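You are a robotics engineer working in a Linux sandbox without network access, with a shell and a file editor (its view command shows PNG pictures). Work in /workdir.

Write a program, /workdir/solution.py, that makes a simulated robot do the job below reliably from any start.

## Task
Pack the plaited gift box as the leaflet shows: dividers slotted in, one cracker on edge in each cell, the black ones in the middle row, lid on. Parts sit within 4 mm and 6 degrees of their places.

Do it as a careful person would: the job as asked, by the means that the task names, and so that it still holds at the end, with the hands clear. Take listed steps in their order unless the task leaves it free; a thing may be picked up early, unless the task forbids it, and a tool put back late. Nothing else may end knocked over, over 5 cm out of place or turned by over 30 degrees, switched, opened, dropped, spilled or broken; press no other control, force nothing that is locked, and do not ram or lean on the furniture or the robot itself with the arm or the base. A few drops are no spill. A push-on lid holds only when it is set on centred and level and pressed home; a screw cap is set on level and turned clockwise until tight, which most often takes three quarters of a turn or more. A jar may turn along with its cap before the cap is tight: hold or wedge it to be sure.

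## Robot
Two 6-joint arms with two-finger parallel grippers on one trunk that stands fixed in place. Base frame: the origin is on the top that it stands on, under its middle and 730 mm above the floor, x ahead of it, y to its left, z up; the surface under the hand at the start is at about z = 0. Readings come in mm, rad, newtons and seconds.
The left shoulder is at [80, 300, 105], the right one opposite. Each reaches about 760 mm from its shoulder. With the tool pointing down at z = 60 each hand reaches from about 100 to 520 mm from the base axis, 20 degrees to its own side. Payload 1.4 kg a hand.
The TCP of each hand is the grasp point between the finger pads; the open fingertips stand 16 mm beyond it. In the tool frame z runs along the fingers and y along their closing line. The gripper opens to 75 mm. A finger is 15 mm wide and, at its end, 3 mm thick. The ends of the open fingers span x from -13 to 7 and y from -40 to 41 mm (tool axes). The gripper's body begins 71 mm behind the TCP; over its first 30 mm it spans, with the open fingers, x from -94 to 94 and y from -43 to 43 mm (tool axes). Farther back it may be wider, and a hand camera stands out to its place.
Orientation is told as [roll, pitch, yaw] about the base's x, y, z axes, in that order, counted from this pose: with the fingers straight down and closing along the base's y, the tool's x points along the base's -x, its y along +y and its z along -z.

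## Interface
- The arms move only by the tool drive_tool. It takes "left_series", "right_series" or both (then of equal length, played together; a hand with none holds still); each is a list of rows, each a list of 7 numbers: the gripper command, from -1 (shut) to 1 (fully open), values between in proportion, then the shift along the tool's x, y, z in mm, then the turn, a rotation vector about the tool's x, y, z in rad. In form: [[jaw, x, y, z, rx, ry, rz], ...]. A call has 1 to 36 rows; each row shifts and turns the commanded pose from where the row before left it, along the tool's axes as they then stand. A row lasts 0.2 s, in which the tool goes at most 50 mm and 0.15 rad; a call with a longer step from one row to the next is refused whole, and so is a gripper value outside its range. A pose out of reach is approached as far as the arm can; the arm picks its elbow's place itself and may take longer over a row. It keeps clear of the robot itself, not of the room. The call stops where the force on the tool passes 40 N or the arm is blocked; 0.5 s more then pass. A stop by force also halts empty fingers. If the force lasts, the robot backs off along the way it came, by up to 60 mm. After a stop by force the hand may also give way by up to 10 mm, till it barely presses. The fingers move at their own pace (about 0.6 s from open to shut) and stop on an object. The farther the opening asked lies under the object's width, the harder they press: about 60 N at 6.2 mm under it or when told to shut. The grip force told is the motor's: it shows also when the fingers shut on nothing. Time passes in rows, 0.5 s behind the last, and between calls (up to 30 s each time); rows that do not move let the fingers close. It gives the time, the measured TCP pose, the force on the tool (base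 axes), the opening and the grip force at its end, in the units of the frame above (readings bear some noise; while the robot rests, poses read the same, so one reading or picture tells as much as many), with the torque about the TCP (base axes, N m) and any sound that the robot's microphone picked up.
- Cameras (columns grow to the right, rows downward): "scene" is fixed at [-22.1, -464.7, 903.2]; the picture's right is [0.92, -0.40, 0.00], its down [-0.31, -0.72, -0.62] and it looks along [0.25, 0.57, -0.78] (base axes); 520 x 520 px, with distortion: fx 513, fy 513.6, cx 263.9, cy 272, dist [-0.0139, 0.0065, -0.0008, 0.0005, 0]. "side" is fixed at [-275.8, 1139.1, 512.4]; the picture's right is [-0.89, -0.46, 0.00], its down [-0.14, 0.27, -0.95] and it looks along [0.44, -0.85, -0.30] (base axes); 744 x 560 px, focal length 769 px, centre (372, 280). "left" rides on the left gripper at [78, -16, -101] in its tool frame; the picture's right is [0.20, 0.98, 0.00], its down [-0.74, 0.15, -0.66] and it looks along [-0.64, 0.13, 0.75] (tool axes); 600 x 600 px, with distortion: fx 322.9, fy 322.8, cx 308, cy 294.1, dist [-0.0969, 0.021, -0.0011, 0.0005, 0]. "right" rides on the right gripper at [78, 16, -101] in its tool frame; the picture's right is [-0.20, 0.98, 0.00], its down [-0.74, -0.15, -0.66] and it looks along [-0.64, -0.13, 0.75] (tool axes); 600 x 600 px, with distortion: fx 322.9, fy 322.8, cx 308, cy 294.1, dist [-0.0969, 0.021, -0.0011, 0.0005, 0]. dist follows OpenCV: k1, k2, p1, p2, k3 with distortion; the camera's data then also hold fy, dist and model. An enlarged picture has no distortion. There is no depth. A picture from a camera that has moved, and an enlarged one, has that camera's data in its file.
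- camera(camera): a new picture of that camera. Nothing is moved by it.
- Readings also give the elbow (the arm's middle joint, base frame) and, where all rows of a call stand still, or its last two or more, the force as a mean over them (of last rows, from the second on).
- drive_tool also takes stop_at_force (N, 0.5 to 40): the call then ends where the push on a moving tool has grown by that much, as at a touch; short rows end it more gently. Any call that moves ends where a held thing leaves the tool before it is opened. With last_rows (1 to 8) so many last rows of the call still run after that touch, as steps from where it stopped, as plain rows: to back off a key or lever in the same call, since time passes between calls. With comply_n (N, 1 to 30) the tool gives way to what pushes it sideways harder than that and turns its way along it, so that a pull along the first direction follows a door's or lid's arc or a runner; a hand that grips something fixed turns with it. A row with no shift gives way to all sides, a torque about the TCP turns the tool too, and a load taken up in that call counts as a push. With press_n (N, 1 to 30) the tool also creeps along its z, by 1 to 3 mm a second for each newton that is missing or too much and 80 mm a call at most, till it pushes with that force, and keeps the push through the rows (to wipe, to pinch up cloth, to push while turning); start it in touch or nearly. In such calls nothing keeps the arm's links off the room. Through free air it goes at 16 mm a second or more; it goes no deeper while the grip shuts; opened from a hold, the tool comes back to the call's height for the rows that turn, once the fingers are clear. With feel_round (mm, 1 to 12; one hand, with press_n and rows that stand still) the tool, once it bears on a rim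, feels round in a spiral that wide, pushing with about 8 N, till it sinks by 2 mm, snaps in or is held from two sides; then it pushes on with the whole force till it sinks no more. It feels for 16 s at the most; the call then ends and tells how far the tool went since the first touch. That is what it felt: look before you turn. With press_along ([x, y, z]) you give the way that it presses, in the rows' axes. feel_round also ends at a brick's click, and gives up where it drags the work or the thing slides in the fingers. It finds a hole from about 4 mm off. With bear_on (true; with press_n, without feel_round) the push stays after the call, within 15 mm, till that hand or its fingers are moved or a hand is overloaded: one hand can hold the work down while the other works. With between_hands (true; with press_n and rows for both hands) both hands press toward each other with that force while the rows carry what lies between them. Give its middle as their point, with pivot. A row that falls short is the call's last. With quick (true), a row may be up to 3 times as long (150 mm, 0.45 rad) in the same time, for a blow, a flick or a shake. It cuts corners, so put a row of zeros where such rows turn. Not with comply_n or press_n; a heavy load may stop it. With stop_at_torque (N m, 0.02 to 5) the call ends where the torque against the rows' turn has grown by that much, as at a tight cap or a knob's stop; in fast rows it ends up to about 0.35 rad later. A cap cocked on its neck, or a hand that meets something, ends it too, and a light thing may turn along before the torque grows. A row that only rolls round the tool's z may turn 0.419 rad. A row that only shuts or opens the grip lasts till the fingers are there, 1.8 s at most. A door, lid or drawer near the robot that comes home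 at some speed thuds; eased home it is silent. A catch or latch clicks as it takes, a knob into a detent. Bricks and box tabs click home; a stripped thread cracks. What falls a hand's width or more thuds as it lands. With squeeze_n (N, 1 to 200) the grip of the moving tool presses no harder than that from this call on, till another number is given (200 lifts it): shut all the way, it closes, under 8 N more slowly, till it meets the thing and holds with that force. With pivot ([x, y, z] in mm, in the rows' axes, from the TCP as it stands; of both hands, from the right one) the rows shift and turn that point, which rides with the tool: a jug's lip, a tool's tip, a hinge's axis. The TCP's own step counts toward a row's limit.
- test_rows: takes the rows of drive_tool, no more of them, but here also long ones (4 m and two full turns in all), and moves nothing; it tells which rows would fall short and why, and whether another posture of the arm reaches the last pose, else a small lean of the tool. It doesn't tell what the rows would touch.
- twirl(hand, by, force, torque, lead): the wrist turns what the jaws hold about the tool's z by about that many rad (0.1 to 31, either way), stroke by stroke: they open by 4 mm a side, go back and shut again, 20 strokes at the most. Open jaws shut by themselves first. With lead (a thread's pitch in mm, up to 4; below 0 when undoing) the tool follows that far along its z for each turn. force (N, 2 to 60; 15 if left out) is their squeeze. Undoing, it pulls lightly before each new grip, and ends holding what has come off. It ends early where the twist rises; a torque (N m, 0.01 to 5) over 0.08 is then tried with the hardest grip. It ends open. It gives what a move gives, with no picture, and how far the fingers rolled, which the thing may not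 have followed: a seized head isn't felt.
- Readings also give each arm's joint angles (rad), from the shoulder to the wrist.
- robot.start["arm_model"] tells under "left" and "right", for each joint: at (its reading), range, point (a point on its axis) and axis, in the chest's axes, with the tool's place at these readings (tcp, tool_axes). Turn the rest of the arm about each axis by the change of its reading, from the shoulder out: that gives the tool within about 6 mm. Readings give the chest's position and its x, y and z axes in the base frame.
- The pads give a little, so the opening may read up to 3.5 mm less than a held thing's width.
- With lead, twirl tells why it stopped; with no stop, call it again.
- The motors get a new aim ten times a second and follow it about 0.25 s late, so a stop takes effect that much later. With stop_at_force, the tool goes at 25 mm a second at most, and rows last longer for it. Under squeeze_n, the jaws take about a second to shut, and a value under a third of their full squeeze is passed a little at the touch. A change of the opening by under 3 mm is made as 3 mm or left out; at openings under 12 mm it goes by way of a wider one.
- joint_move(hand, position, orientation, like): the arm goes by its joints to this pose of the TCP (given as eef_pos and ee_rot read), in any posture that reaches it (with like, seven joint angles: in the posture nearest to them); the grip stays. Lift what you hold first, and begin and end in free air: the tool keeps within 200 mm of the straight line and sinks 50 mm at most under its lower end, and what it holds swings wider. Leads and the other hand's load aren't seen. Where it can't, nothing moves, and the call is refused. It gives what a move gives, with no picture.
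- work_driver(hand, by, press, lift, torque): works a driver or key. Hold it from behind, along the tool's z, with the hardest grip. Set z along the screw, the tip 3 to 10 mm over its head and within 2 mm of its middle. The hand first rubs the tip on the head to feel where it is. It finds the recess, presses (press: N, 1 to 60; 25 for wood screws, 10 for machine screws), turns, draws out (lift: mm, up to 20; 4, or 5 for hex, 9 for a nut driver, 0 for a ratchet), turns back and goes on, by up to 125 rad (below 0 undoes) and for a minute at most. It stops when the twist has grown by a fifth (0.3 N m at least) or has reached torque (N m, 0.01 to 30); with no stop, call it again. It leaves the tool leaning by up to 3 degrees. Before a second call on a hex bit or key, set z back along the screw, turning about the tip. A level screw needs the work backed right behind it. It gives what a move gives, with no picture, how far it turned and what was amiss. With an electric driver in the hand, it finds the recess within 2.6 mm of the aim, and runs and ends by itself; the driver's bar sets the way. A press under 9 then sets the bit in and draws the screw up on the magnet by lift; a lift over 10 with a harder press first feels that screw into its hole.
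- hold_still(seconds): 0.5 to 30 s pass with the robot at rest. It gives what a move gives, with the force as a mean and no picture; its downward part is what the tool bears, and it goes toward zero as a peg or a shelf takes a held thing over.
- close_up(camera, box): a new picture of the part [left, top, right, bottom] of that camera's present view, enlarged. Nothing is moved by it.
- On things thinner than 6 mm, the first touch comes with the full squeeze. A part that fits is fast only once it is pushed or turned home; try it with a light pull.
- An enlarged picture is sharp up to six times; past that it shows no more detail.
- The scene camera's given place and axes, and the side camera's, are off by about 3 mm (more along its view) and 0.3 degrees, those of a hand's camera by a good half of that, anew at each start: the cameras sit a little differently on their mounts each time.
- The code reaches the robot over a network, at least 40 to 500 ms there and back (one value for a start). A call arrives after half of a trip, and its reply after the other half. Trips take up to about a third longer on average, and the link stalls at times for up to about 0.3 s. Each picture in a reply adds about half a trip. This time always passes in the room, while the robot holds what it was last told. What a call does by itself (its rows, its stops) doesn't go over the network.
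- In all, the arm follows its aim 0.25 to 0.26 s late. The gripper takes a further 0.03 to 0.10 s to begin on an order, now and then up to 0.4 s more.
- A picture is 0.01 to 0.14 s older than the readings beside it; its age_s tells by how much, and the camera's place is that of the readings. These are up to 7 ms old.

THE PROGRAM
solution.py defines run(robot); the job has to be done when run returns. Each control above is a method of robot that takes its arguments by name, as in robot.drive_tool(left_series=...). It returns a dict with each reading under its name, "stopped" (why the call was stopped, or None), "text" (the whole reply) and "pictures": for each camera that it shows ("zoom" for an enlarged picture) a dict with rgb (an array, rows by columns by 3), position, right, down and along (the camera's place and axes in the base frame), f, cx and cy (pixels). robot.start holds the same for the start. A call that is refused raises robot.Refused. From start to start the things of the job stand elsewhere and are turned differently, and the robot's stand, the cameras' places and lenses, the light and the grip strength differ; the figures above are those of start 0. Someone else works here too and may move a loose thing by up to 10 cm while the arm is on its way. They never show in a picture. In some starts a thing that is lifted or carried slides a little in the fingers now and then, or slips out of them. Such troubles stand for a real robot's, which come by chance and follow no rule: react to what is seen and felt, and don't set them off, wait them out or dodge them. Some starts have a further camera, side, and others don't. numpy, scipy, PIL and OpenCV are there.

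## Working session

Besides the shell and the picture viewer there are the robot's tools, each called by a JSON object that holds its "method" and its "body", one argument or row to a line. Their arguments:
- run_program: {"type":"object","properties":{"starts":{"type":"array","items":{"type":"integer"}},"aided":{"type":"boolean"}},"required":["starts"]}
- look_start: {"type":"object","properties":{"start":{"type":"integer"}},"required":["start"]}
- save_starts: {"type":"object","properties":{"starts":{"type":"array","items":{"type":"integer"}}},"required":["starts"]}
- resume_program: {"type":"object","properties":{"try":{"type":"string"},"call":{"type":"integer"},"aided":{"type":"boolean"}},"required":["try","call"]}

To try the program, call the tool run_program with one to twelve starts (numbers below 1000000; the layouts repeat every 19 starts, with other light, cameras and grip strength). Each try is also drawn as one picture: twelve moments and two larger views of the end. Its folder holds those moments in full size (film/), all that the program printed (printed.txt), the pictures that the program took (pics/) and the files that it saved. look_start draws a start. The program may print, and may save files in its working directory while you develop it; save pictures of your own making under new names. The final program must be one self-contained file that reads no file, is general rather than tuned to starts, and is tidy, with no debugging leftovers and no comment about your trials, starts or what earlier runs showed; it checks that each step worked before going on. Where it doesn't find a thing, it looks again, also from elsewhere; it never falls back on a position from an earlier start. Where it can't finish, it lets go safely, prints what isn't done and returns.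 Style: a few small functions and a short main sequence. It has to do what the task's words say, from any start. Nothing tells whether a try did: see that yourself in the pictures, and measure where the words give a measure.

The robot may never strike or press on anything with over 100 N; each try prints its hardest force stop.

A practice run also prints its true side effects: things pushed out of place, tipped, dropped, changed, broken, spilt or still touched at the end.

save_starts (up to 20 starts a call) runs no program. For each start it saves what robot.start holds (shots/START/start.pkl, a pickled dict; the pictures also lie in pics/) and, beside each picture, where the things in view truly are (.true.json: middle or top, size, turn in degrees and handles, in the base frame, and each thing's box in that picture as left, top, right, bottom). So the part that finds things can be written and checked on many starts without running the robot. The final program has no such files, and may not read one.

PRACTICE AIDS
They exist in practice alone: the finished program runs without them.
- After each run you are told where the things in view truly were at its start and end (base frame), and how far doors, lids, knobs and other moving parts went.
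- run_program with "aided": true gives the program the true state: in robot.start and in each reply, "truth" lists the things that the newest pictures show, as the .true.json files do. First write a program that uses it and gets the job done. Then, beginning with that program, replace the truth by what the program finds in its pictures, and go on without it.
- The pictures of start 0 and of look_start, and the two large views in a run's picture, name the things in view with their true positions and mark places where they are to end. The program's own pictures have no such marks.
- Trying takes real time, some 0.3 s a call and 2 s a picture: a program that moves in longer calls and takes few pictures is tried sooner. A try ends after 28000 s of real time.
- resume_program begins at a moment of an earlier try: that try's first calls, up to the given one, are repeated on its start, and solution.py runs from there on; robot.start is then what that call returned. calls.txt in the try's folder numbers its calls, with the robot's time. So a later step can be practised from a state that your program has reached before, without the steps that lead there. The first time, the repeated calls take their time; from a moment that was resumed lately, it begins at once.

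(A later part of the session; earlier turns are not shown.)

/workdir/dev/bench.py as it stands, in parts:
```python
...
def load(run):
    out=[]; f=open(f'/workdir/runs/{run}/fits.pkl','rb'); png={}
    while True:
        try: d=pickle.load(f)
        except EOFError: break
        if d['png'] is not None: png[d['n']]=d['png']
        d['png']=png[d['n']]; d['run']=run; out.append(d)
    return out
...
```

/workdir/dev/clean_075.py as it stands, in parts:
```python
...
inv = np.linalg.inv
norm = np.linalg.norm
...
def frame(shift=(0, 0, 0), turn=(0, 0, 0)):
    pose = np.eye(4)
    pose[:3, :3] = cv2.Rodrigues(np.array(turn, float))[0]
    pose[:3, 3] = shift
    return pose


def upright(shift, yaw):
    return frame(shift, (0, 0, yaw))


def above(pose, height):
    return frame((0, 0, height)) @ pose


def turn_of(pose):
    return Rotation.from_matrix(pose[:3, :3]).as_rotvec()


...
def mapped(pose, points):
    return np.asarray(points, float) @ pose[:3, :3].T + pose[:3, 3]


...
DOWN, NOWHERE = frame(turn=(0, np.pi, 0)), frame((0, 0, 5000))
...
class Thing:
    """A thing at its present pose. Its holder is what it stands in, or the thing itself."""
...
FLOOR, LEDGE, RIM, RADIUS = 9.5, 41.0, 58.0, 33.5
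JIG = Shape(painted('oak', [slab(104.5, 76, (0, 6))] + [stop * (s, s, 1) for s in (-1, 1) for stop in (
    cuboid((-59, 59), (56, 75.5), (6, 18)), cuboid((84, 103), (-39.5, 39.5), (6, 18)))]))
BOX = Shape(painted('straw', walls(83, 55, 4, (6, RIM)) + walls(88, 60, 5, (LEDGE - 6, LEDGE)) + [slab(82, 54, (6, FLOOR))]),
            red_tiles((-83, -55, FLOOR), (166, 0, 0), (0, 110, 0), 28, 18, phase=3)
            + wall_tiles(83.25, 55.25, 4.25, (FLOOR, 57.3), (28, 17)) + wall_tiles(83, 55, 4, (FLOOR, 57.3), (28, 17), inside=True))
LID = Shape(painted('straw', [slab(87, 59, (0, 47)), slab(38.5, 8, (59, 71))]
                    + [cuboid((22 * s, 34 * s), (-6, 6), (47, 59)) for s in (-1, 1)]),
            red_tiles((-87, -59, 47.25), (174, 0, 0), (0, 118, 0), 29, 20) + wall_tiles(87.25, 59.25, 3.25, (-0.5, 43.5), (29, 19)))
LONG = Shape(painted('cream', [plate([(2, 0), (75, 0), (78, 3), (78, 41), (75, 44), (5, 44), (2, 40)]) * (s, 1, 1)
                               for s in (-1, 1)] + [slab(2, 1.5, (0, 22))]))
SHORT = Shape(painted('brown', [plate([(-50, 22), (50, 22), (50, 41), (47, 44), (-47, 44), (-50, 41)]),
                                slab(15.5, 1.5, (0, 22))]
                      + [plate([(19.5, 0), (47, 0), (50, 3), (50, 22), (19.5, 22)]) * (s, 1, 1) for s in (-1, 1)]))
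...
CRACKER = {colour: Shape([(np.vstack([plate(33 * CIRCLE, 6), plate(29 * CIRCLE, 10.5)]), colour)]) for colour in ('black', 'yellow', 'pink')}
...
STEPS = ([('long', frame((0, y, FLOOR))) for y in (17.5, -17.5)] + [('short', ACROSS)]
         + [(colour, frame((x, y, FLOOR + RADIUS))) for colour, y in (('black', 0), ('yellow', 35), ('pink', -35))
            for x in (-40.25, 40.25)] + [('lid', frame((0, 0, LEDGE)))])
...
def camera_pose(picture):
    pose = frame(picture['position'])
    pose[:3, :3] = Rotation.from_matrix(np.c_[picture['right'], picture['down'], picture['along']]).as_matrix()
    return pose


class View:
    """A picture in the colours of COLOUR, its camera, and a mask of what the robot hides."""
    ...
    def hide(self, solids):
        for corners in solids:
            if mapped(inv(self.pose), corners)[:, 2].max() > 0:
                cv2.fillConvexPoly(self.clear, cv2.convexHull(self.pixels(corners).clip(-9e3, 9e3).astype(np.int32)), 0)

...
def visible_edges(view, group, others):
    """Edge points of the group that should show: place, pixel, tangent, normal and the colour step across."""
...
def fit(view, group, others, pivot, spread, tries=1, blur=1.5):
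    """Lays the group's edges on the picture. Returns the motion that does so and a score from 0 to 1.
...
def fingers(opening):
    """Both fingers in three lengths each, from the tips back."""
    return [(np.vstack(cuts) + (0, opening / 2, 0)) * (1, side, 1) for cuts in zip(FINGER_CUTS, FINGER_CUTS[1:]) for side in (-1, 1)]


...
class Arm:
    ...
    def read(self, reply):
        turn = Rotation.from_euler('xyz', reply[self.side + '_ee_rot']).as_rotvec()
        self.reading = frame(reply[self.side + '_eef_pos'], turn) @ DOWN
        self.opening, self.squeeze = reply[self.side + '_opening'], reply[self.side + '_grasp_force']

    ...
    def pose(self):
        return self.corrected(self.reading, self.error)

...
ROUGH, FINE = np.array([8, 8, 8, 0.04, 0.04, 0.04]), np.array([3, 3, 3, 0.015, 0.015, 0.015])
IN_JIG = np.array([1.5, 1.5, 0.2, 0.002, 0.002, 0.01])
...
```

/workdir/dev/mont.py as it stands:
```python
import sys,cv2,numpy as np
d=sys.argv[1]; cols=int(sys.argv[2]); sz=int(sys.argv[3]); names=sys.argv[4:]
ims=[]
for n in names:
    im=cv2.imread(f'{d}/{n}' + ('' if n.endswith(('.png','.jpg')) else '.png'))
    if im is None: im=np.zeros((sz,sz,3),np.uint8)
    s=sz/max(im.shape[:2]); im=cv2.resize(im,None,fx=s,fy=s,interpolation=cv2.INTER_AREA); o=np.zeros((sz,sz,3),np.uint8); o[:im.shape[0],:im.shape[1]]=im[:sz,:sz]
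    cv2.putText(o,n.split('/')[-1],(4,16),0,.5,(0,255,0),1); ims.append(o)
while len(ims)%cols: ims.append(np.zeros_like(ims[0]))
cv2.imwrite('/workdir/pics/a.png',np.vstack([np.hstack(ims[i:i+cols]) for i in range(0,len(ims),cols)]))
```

View /workdir/pics/a.png

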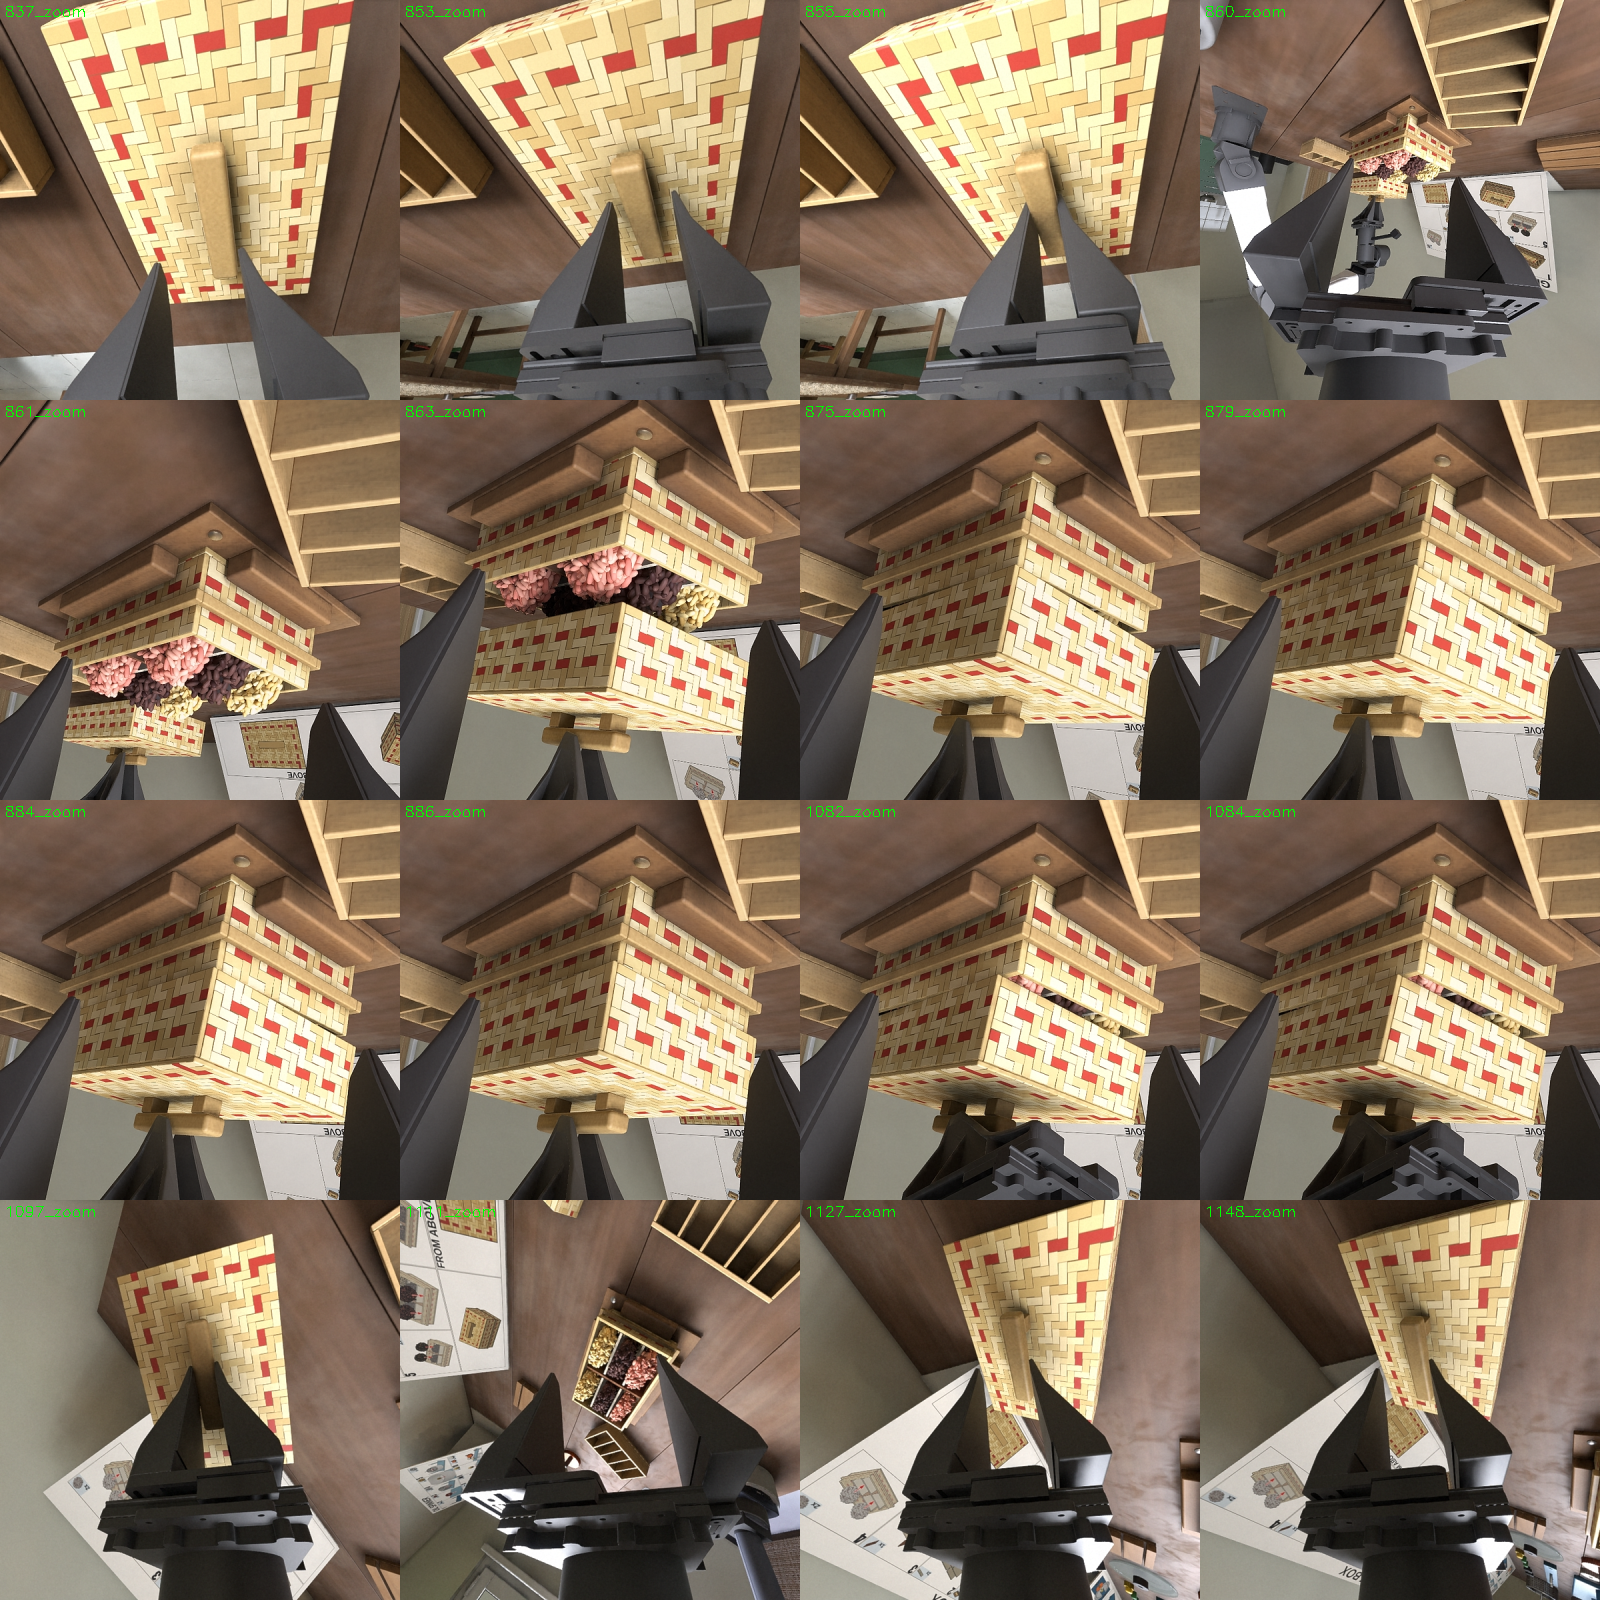

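```bash
cd /workdir; cat > dev/an34.py <<'E'
import sys,glob,json,os
G={}
exec(open('/workdir/dev/clean_075.py').read(),G); globals().update({k:v for k,v in G.items() if not k.startswith('__')})
np.set_printoptions(precision=1,suppress=True,linewidth=200)
def pic(f):
    j=json.load(open(f)); j['rgb']=cv2.imread(f[:-5]+'.png')[:,:,::-1]; return j
def mount(side):
    s=-1 if side=='left' else 1
    return camera_pose(dict(position=(78,16*s,-101),right=(-.2*s,.98,0),down=(-.74,-.15*s,-.66),along=(-.64,-.13*s,.75)))
run,lo,hi,cx,cy=sys.argv[1],*map(int,sys.argv[2:4]),*map(float,sys.argv[4:6])
fs=sorted(glob.glob(f'/workdir/runs/{run}/pics/*_zoom.json'),key=lambda f:int(os.path.basename(f).split('_')[0]))
fs=[f for f in fs if lo<=int(os.path.basename(f).split('_')[0])<=hi]
B=upright((cx,cy,0),-np.pi/2); box=Thing('box',BOX,B); jig=Thing('jig',JIG,upright((290,round(cy/10)*10,0),-np.pi/2))
parts=[Thing(n,LONG if n=='long' else SHORT if n=='short' else CRACKER[n],B@p) for n,p in STEPS[:-1]]
lid=Thing('lid',LID,NOWHERE); corr=None; goal=B@frame((0,0,LEDGE)); ims=[]
for n,f in enumerate(fs):
    p=pic(f); v=View(p); T=v.pose@inv(mount('left')); v.hide([mapped(T,q+g) for q in fingers(75) for g in((1,-1.5,1),(1,1.5,1))])
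    if n<2:
        if corr is not None: v.pose=corr@v.pose
        m,sc=fit(v,[box,jig,*parts],[],frame(v.pose[:3,3]),ROUGH,5); corr=inv(m)@(corr if corr is not None else np.eye(4)); print('reg',sc); lid.pose=NOWHERE if n==0 else above(goal,52); continue
    v.pose=corr@v.pose
    m,sb=fit(v,[box],[jig,*parts,lid],B,IN_JIG); v.pose=inv(m)@v.pose
    best=None
    for dz in ((0,) if n>2 else (-10,0,10,20))+((25,) if n>8 else ()):
        t=Thing('lid',LID,above(lid.pose,dz-(3 if n>2 else 0)))
        m2,sc=fit(v,[t],[box,jig,*parts],t.pose@frame((0,0,70)),ROUGH if n==2 or dz else FINE*1.5,5 if n==2 else 3)
        if best is None or sc>best[0]: best=(sc,m2@t.pose)
    lid.pose=best[1]; D=inv(goal)@lid.pose
    print(os.path.basename(f)[:4],'box %.2f'%sb,(inv(B)@m@B)[:3,3],'lid %.2f'%best[0],D[:3,3],np.degrees(turn_of(D)),flush=True)
    im=p['rgb'][:,:,::-1].copy()
    for t,col in((lid,(255,255,0)),(box,(0,255,0))):
        for u in visible_edges(v,[t],[o for o in[box,jig,lid,*parts] if o is not t])[1]: cv2.circle(im,(int(u[0]*16),int(u[1]*16)),12,col,-1,cv2.LINE_AA,4)
    cv2.imwrite('/tmp/l_%s.png'%os.path.basename(f).split('_')[0],im)
E
timeout 500 python3 dev/an34.py 077_start480 860 930 290.3 -81; python3 dev/mont.py /tmp 4 420 l_863 l_867 l_871 l_875 l_877 l_879 l_882 l_884 l_886 l_888 l_890 l_892
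```

```text
reg 0.40856159203647086
reg 0.3788523111057306
863_ box 0.47 [-0.1 -0.1  0.1] lid 0.39 [ 6.4 12.8 52.6] [ 2.6 -3.  -1.2]
865_ box 0.44 [-0.2 -0.2  0.1] lid 0.36 [-3.2 -4.3 51.8] [ 3.5 -2.4  0.4]
867_ box 0.44 [-0.2 -0.1  0.1] lid 0.37 [-1.  -1.8 45.4] [ 4.3 -3.3 -0. ]
869_ box 0.44 [-0.2 -0.1  0.1] lid 0.37 [-1.7 -1.4 40.7] [ 4.5 -3.  -0.3]
871_ box 0.44 [-0.1 -0.   0.1] lid 0.37 [-2.4 -1.  36.9] [ 4.5 -2.9 -0.4]
873_ box 0.37 [-0.3 -0.2  0. ] lid 0.37 [-2.8 -2.6 29.5] [ 4.1 -3.  -0.2]
875_ box 0.39 [-0.3 -0.3  0.1] lid 0.37 [-2.9 -2.5 28.3] [ 4.2 -2.8 -0.2]
877_ box 0.39 [-0.4 -0.4  0.1] lid 0.38 [-3.9 -2.6 25.6] [ 4.  -1.6  0.2]
879_ box 0.42 [-0.4 -0.3  0.1] lid 0.38 [-3.9 -2.6 25.5] [ 3.9 -1.6  0.2]
882_ box 0.42 [-0.2 -0.2  0.1] lid 0.39 [-3.9 -2.8 24.6] [ 3.1 -1.2  0. ]
884_ box 0.42 [-0.3 -0.3  0.1] lid 0.39 [-3.9 -2.6 23.7] [ 2.5 -0.8  0.1]
886_ box 0.41 [0.  0.3 0.1] lid 0.39 [-3.9 -3.4 22.3] [ 1.5 -3.   0.2]
888_ box 0.45 [0.  0.3 0.1] lid 0.37 [ 4.3  0.8 51.3] [ 4.8 -5.1 -0. ]
890_ box 0.44 [0.1 0.8 0.1] lid 0.37 [-0.6 -0.8 47.1] [ 5.  -3.5 -0.1]
892_ box 0.44 [0.1 0.7 0.1] lid 0.36 [-1.7 -2.3 40.4] [ 4.4 -3.1 -0.2]
894_ box 0.43 [0.  0.7 0.1] lid 0.37 [-3.2 -3.3 35.9] [ 3.9 -2.6 -0.1]
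896_ box 0.36 [0.  0.4 0.1] lid 0.37 [-3.2 -2.9 28.7] [ 3.9 -2.6 -0. ]
898_ box 0.40 [-0.   0.4  0.1] lid 0.37 [-2.2 -2.4 28.3] [ 4.  -2.8  0. ]
900_ box 0.40 [-0.1  0.3  0.1] lid 0.37 [-2.4 -2.2 27.3] [ 4.5 -1.8  0.2]
902_ box 0.41 [-0.2  0.3  0.1] lid 0.38 [-2.5 -2.  25.7] [ 4.4 -0.8  0.3]
904_ box 0.41 [-0.4  0.4  0.1] lid 0.39 [-2.4 -1.9 24.3] [ 2.9 -0.8  0.3]
906_ box 0.41 [-0.3  0.3  0.1] lid 0.39 [-2.4 -1.8 20.8] [-0.5 -0.8  0.3]
908_ box 0.45 [-0.2  0.6  0.1] lid 0.37 [-2.6  2.  25.7] [ 3.9 -0.9 -0.2]
910_ box 0.44 [-0.2  0.7  0.1] lid 0.38 [-5.   1.  51.8] [ 5.  -3.1 -0.5]
912_ box 0.44 [-0.2  0.9  0.1] lid 0.37 [-4.1 -1.9 46.9] [ 4.4 -3.4 -0.5]
914_ box 0.43 [-0.2  0.9  0.1] lid 0.37 [-4.  -2.9 38.3] [ 4.3 -3.3 -0.4]
916_ box 0.43 [-0.2  0.9  0.1] lid 0.36 [-4.4 -2.6 35. ] [ 4.3 -3.1  0. ]
918_ box 0.38 [-0.2  0.7  0.1] lid 0.36 [-4.2 -2.8 30.6] [ 4.1 -2.9 -0. ]
920_ box 0.38 [-0.3  0.6  0.1] lid 0.37 [-3.5 -2.2 28.3] [ 4.2 -2.7 -0.2]
922_ box 0.40 [-0.3  0.4  0.1] lid 0.37 [-3.7 -1.8 27.2] [ 4.3 -1.9  0.1]
924_ box 0.41 [-0.4  0.5  0.1] lid 0.38 [-4.  -1.6 26.3] [ 4.3 -1.2  0.3]
926_ box 0.42 [-0.5  0.4  0.1] lid 0.38 [-4.  -1.4 25.1] [ 3.8 -0.8  0.4]
928_ box 0.41 [-0.7  0.3  0.1] lid 0.38 [-3.9 -1.3 23.4] [ 2.1 -0.8  0.3]
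930_ box 0.43 [-0.5  0.6  0.1] lid 0.38 [-7.4  0.6 24.1] [ 2.6 -0.7 -0.5]
```

View /workdir/pics/a.png

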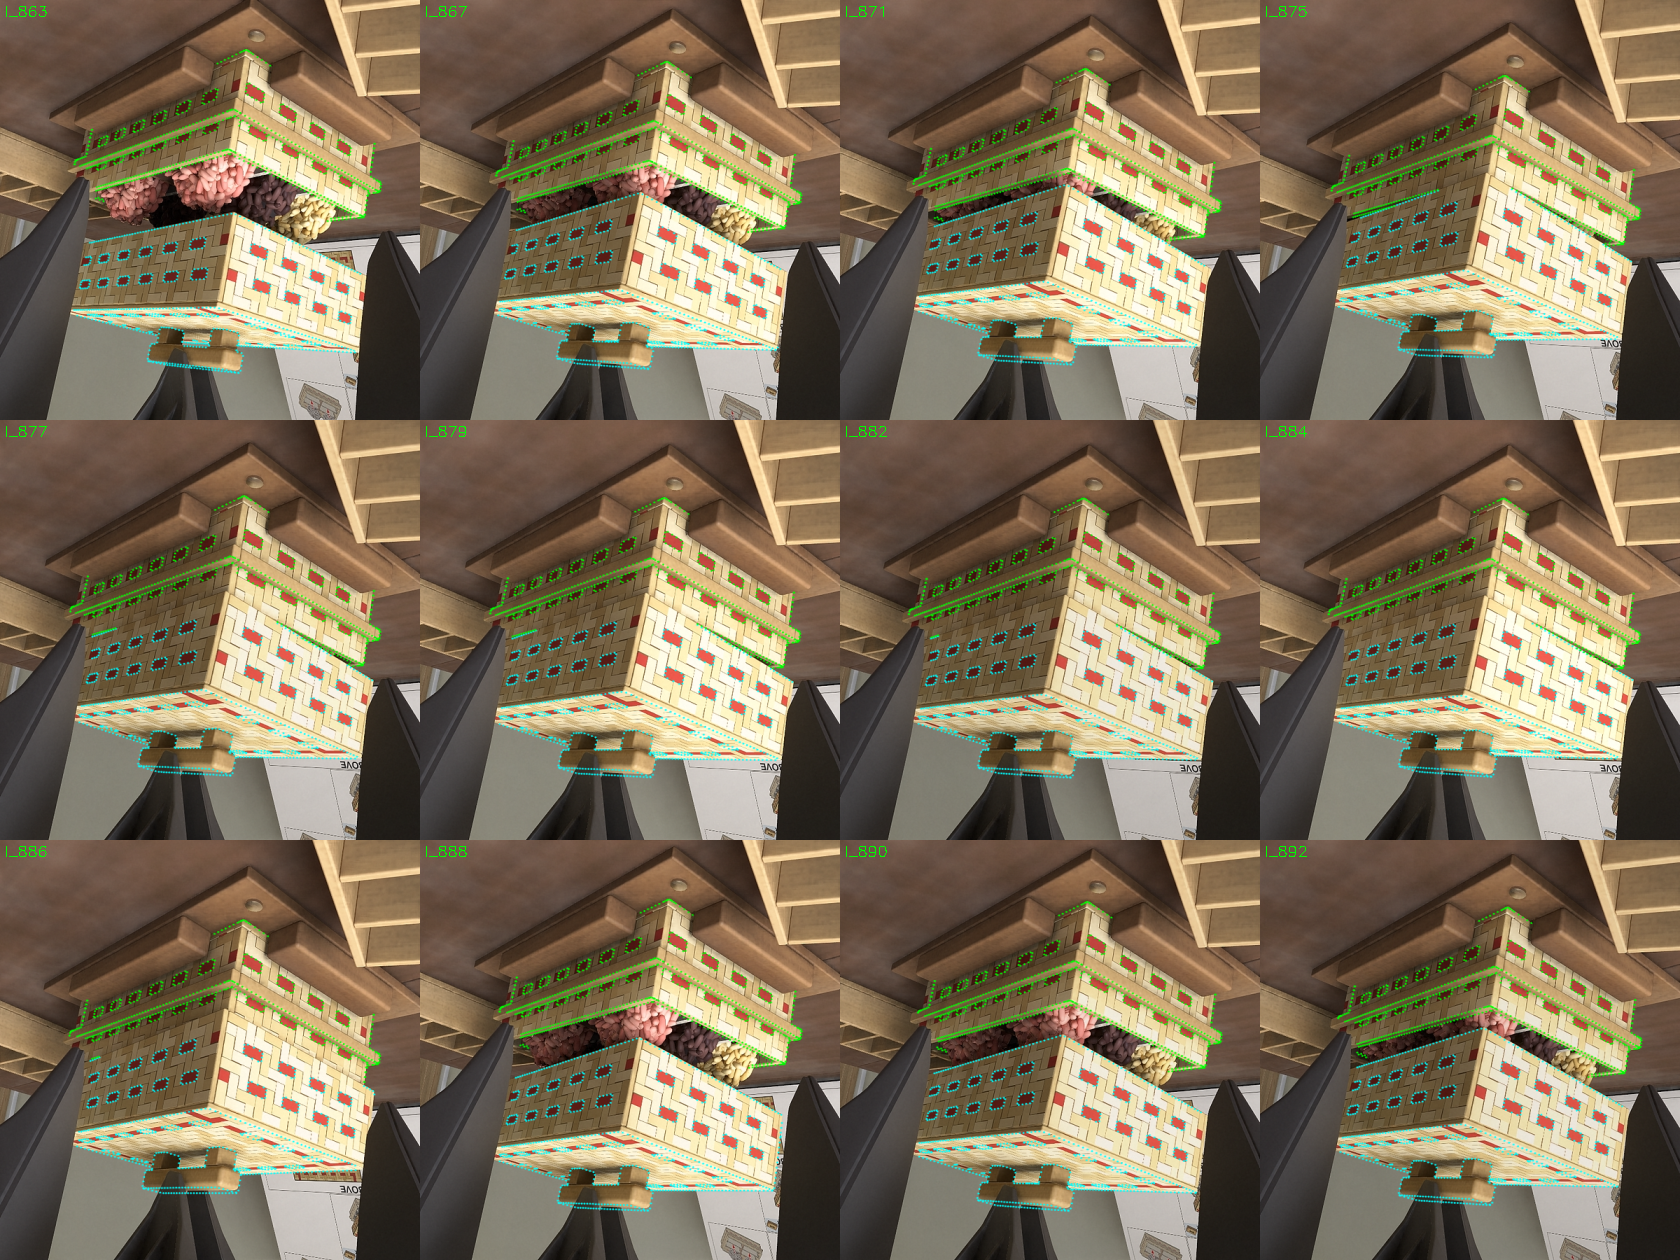

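```bash
cd /workdir; python3 - <<'E'
import cv2,numpy as np
a=cv2.imread('/tmp/l_867.png'); b=cv2.imread('runs/077_start480/pics/884_zoom.png'); print(a.shape,b.shape)
f=lambda i:cv2.resize(i,(900,900),interpolation=cv2.INTER_CUBIC)
cv2.imwrite('pics/a.png',np.hstack([f(a),f(b)]))
E
cat runs/077_start480/pics/867_zoom.json; grep -n "LID = " -A3 solution.py; grep -h "AFTER" runs/074_start*/log.txt | awk 'NR%4==0'
```

```text
(600, 600, 3) (600, 600, 3)
{"position": [93.3, 204.6, 159.3], "right": [0.7345, 0.6581, -0.165], "down": [0.2531, -0.04, 0.9666], "along": [0.6296, -0.7517, -0.196], "f": 776.5, "cx": 341.1, "cy": 419.4, "age_s": 0.03}213:LID = Shape(painted('straw', [slab(87, 59, (0, 47)), slab(38.5, 8, (59, 71))]
214-                    + [cuboid((22 * s, 34 * s), (-6, 6), (47, 59)) for s in (-1, 1)]),
215-            red_tiles((-87, -59, 47.25), (174, 0, 0), (0, 118, 0), 29, 20) + wall_tiles(87.25, 59.25, 3.25, (-0.5, 43.5), (29, 19)))
216-LONG = Shape(painted('cream', [plate([(2, 0), (75, 0), (78, 3), (78, 41), (75, 44), (5, 44), (2, 40)]) * (s, 1, 1)
AFTER 0.52 [ 0.6  0.9 -0.2  0.3 -0.   0.3] true-est [0.5 0.3 1.7] y0 t0
AFTER 0.52 [ 0.7  0.8 -0.1  0.2 -0.1  0.2] true-est [ 0.3 -0.7  1.6] y0 t0
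AFTER 0.52 [ 1.6  1.5 -0.4  0.5 -0.1 -0. ] true-est [-0.5 -0.2  1.9] y0 t0
AFTER 0.46 [ 1.2  1.4 -0.2  0.4 -0.1  0.3] true-est [-0.1 -0.2  1.7] y0 t0
AFTER 0.45 [ 0.4 -0.   0.1 -0.3 -0.2  0. ] true-est [-1.3 -1.1  1.4] y0 t0
AFTER 0.51 [ 0.3  0.6 -0.2  0.1  0.   0.2] true-est [0.7 0.4 1.7] y0 t0
AFTER 0.48 [ 0.1  0.1 -0.   0.  -0.   0. ] true-est [0.9 0.9 1.5] y0 t0
AFTER 0.43 [ 1.3  1.9 -0.2  0.2 -0.1  0.3] true-est [-1.2 -0.7  1.7] y0 t0
```

View /workdir/pics/a.png

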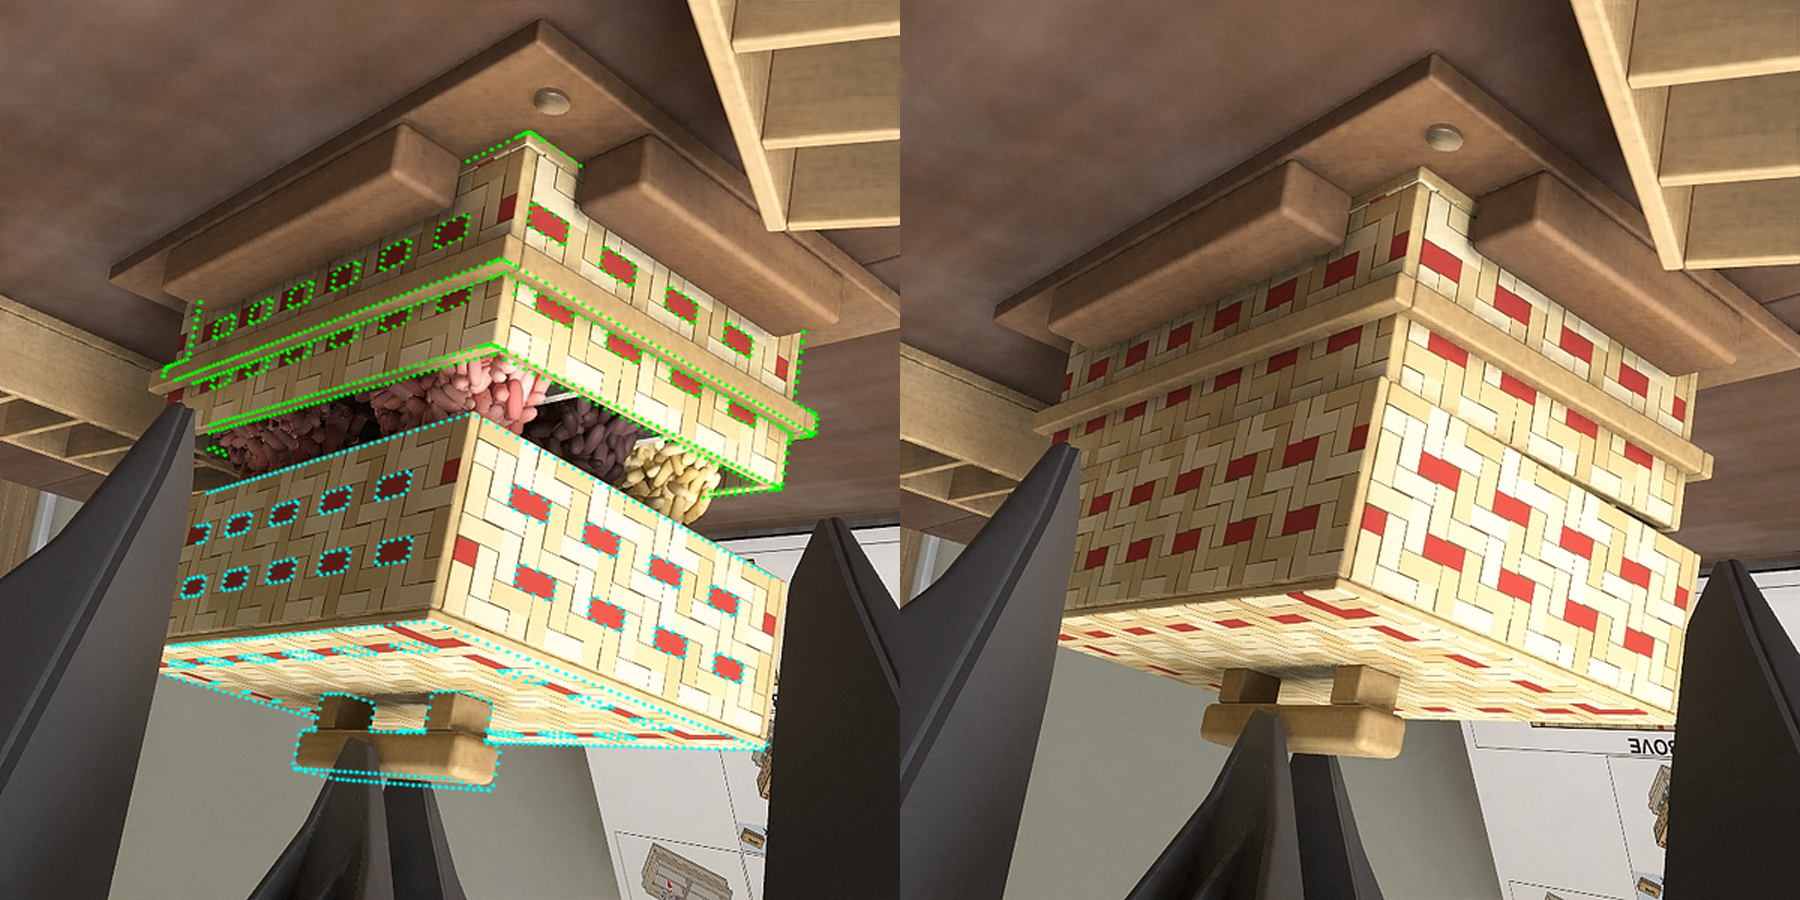

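```bash
cd /workdir; cat > dev/an35.py <<'E'
import sys,glob,json,os,re
G={}
exec(open('/workdir/dev/clean_075.py').read(),G); globals().update({k:v for k,v in G.items() if not k.startswith('__')})
np.set_printoptions(precision=1,suppress=True,linewidth=200)
def pic(f):
    j=json.load(open(f)); j['rgb']=cv2.imread(f[:-5]+'.png')[:,:,::-1]; return j
def mount(side):
    s=-1 if side=='left' else 1
    return camera_pose(dict(position=(78,16*s,-101),right=(-.2*s,.98,0),down=(-.74,-.15*s,-.66),along=(-.64,-.13*s,.75)))
num=lambda f:int(os.path.basename(f).split('_')[0])
BOXAT={0:(290,70),1:(290,-30),2:(290,-80),3:(290,-80),4:(290,20),5:(290,-80),6:(290,-380),7:(290,-80),8:(290,-30),9:(290,-80),10:(290,-30),11:(290,-30),12:(290,-80),13:(290,-80),14:(290,20),15:(290,-380),16:(240,-30),17:(290,20),18:(240,-30)}
def session(run):
    fs=sorted(glob.glob(f'/workdir/runs/{run}/pics/*_zoom.json'),key=num); P=np.array([json.load(open(f))['position'] for f in fs])
    for i in range(len(fs)-12):
        if (norm(P[i:i+12]-P[i],axis=1)<4).all() and P[i][2]<400:
            j=i
            while j<len(fs) and norm(P[j]-P[i])<4: j+=1
            return fs[i:j]
def mkview(f,side):
    v=View(pic(f)); T=v.pose@inv(mount(side)); v.hide([mapped(T,q+g) for q in fingers(75) for g in((1,-1.5,1),(1,1.5,1))]); return v
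def world(run):
    cx,cy=BOXAT[int(run.split('start')[1])%19]; B=upright((cx,cy,0),-np.pi/2)
    return B,Thing('box',BOX,B),Thing('jig',JIG,B),[Thing(n,LONG if n=='long' else SHORT if n=='short' else CRACKER[n],B@p) for n,p in STEPS[:-1]]
if __name__=='__main__':
  for run in sys.argv[1:]:
    fs=session(run); B,box,jig,parts=world(run); goal=B@frame((0,0,LEDGE)); eye=np.array(json.load(open(fs[0]))['position']); side='left' if eye[1]>B[1,3] else 'right'
    corr=np.eye(4)
    for f in fs[:2]:
        v=mkview(f,side); v.pose=corr@v.pose
        m,sc=fit(v,[box,jig,*parts],[],frame(v.pose[:3,3]),ROUGH,5); corr=inv(m)@corr
    lid=Thing('lid',LID,goal); v=mkview(fs[-1],side); v.pose=corr@v.pose
    m,sb=fit(v,[box],[jig,*parts,lid],B,IN_JIG); v.pose=inv(m)@v.pose
    m2,sl=fit(v,[lid],[box,jig,*parts],goal@frame((0,0,70)),FINE,3); D=inv(goal)@m2@goal; e=mapped(inv(B),v.pose[:3,3])
    print(run,len(fs),'eye',e.round(),'reg %.2f box %.2f'%(sc,sb),(inv(B)@m@B)[:3,3],'lid %.2f'%sl,'toward',D[:3,3]*(*np.sign(e[:2]),1),np.degrees(turn_of(D)),'mean',pic(fs[-1])['rgb'].mean().round(),flush=True)
E
R=$(ls runs | grep '^07[567]_' | grep -v 480); (timeout 400 python3 dev/an35.py $(echo $R | tr ' ' '\n' | awk 'NR%2') > /tmp/a1.txt 2>&1 & timeout 400 python3 dev/an35.py $(echo $R | tr ' ' '\n' | awk 'NR%2==0') > /tmp/a2.txt 2>&1; wait); sort /tmp/a1.txt /tmp/a2.txt
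```

```text
075_start440 19 eye [-282. -201.  185.] reg 0.40 box 0.57 [-0.5  0.7  0. ] lid 0.50 toward [ 0.4 -0.1  2. ] [-0.1 -0.1  0.1] mean 101.0
075_start441 19 eye [-309. -159.  199.] reg 0.35 box 0.53 [0.3 0.3 0. ] lid 0.50 toward [-0.2 -0.9  2. ] [-0.1  0.   0. ] mean 87.0
075_start442 19 eye [-275. -213.  160.] reg 0.39 box 0.53 [-0.8 -0.7  0.1] lid 0.34 toward [ 0.4 -0.   2.5] [-0.3 -0.1 -0. ] mean 133.0
075_start443 19 eye [-303. -216.  155.] reg 0.41 box 0.58 [-0.4  0.5  0. ] lid 0.43 toward [-0.6 -0.7  1.9] [-0.   0.  -0.1] mean 102.0
075_start444 19 eye [-283. -205.  161.] reg 0.39 box 0.59 [0.  0.6 0.1] lid 0.36 toward [ 0.7 -0.1  1.9] [-0.3  0.2  0. ] mean 86.0
075_start445 19 eye [-302. -219.  225.] reg 0.35 box 0.52 [-0.3  0.3 -0. ] lid 0.48 toward [-0.1 -1.2  1.7] [-0.1 -0.1 -0. ] mean 121.0
075_start446 19 eye [-275. -205.  160.] reg 0.38 box 0.54 [-0.1  0.2  0. ] lid 0.45 toward [ 0.3 -0.6  2. ] [-0.1  0.1 -0.2] mean 106.0
075_start447 19 eye [-330. -163.  187.] reg 0.41 box 0.53 [-0.4  0.4  0. ] lid 0.50 toward [-0.1  0.   1.7] [-0.1  0.1  0.3] mean 97.0
075_start448 19 eye [-279. -203.  192.] reg 0.41 box 0.54 [-0.2  0.3  0. ] lid 0.49 toward [-0.7 -1.   1. ] [-0.4  0.1  0.1] mean 85.0
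075_start449 19 eye [-288. -216.  188.] reg 0.39 box 0.57 [-0.1  0.3  0. ] lid 0.49 toward [-0.2 -0.6  1.5] [-0.2  0.   0. ] mean 105.0
075_start450 19 eye [-281. -199.  155.] reg 0.37 box 0.56 [-0.3  0.7  0. ] lid 0.41 toward [-0.  -0.9  1.1] [-0.3  0.2 -0.1] mean 101.0
075_start451 19 eye [-311. -182.  183.] reg 0.41 box 0.50 [ 0.  -0.3  0.1] lid 0.39 toward [0.3 0.4 2.3] [-0.4  0.1 -0. ] mean 93.0
076_start452 19 eye [-314. -204.  156.] reg 0.34 box 0.50 [-0.3  0.3  0. ] lid 0.31 toward [0.4 0.3 2.9] [ 0.2 -0.4  0. ] mean 111.0
076_start453 19 eye [-343. -117.  191.] reg 0.37 box 0.55 [0.4 0.8 0. ] lid 0.51 toward [ 0.2 -0.3  1.7] [ 0.1  0.2 -0.1] mean 106.0
076_start454 19 eye [-326. -170.  189.] reg 0.35 box 0.49 [-0.   0.7  0. ] lid 0.40 toward [-0.5  0.3  2.4] [ 0.1 -0.2  0.1] mean 111.0
076_start455 19 eye [-304. -225.  224.] reg 0.41 box 0.58 [-1.  -0.1 -0. ] lid 0.55 toward [-0.8  0.4  1.4] [-0.   0.1  0. ] mean 100.0
076_start456 19 eye [-322. -157.  160.] reg 0.37 box 0.58 [ 0.1 -0.5  0. ] lid 0.42 toward [-0.   0.5  2. ] [-0.3  0.1 -0.1] mean 98.0
076_start457 19 eye [ 306. -163.  190.] reg 0.44 box 0.53 [ 0.1  0.1 -0. ] lid 0.53 toward [-0.3 -0.7  1.4] [-0.2 -0.2  0.2] mean 82.0
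076_start458 19 eye [-295. -220.  182.] reg 0.38 box 0.55 [ 0.   0.2 -0. ] lid 0.49 toward [-0.6 -0.5  1.9] [-0.1 -0.1  0. ] mean 90.0
076_start471 19 eye [-338. -184.  160.] reg 0.34 box 0.55 [0.6 0.6 0.1] lid 0.34 toward [1.  0.7 2.2] [0. 0. 0.] mean 110.0
076_start472 19 eye [-340. -120.  191.] reg 0.37 box 0.47 [0.2 0.  0. ] lid 0.46 toward [-0.  -1.1  1.7] [-0.1  0.2  0.1] mean 112.0
076_start473 19 eye [-324. -173.  188.] reg 0.37 box 0.53 [ 0.1 -1.1  0. ] lid 0.45 toward [ 0.2 -0.5  2.7] [-0.5 -0.3 -0.1] mean 98.0
076_start474 19 eye [-307. -219.  224.] reg 0.40 box 0.60 [0.3 0.1 0. ] lid 0.55 toward [-0.4  0.7  1.9] [-0.1  0.  -0. ] mean 101.0
076_start475 19 eye [-316. -158.  163.] reg 0.39 box 0.53 [ 0.  -0.2 -0. ] lid 0.41 toward [-0.6 -0.9  1.8] [-0.1  0.2 -0.1] mean 84.0
077_start476 19 eye [ 302. -163.  187.] reg 0.40 box 0.59 [-0.8 -0.2 -0. ] lid 0.50 toward [-0.1 -0.9  1.4] [-0.2 -0.2  0. ] mean 101.0
077_start477 19 eye [-312. -223.  188.] reg 0.40 box 0.58 [-0.4  0.4  0. ] lid 0.51 toward [-0.   0.2  1.7] [-0.2  0.   0.1] mean 120.0
077_start478 19 eye [-277. -209.  191.] reg 0.39 box 0.53 [-0.3 -0.   0. ] lid 0.49 toward [-0.  -0.3  2.2] [-0.4 -0.  -0. ] mean 114.0
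077_start479 19 eye [-304. -161.  190.] reg 0.35 box 0.50 [-0.3  0.3  0. ] lid 0.48 toward [-0.3 -0.7  1.3] [-0.2  0.2 -0.1] mean 114.0
077_start481 19 eye [-300. -216.  155.] reg 0.38 box 0.52 [-0.7  0.5 -0. ] lid 0.41 toward [-1.  -0.9  1.8] [-0.1 -0.1  0. ] mean 68.0
077_start482 19 eye [-277. -200.  161.] reg 0.41 box 0.53 [-0.2  0.4  0. ] lid 0.35 toward [1.1 1.2 2.2] [-0.2  0.   0.1] mean 94.0
077_start483 19 eye [-275. -204.  190.] reg 0.42 box 0.54 [-0.3  0.   0. ] lid 0.52 toward [0.6 0.  1.8] [-0.3  0.1  0.4] mean 77.0
077_start484 30 eye [-288. -219.  186.] reg 0.38 box 0.67 [0.7 0.4 0. ] lid 0.52 toward [-1.1 -0.8  1.8] [-0.1 -0.  -0.2] mean 90.0
077_start485 19 eye [-328. -163.  193.] reg 0.34 box 0.49 [-0.1  0.3  0. ] lid 0.44 toward [-1.1 -0.2  2.1] [-0.1 -0.2 -0.4] mean 109.0
077_start486 19 eye [-275. -202.  193.] reg 0.41 box 0.53 [ 0. -0. -0.] lid 0.50 toward [-0.5 -1.1  1.1] [-0.4  0.1 -0.1] mean 90.0
077_start487 19 eye [-288. -212.  189.] reg 0.44 box 0.58 [-0.3  0.6  0. ] lid 0.52 toward [ 0.1 -0.6  1.6] [-0.3  0.1  0. ] mean 94.0
```

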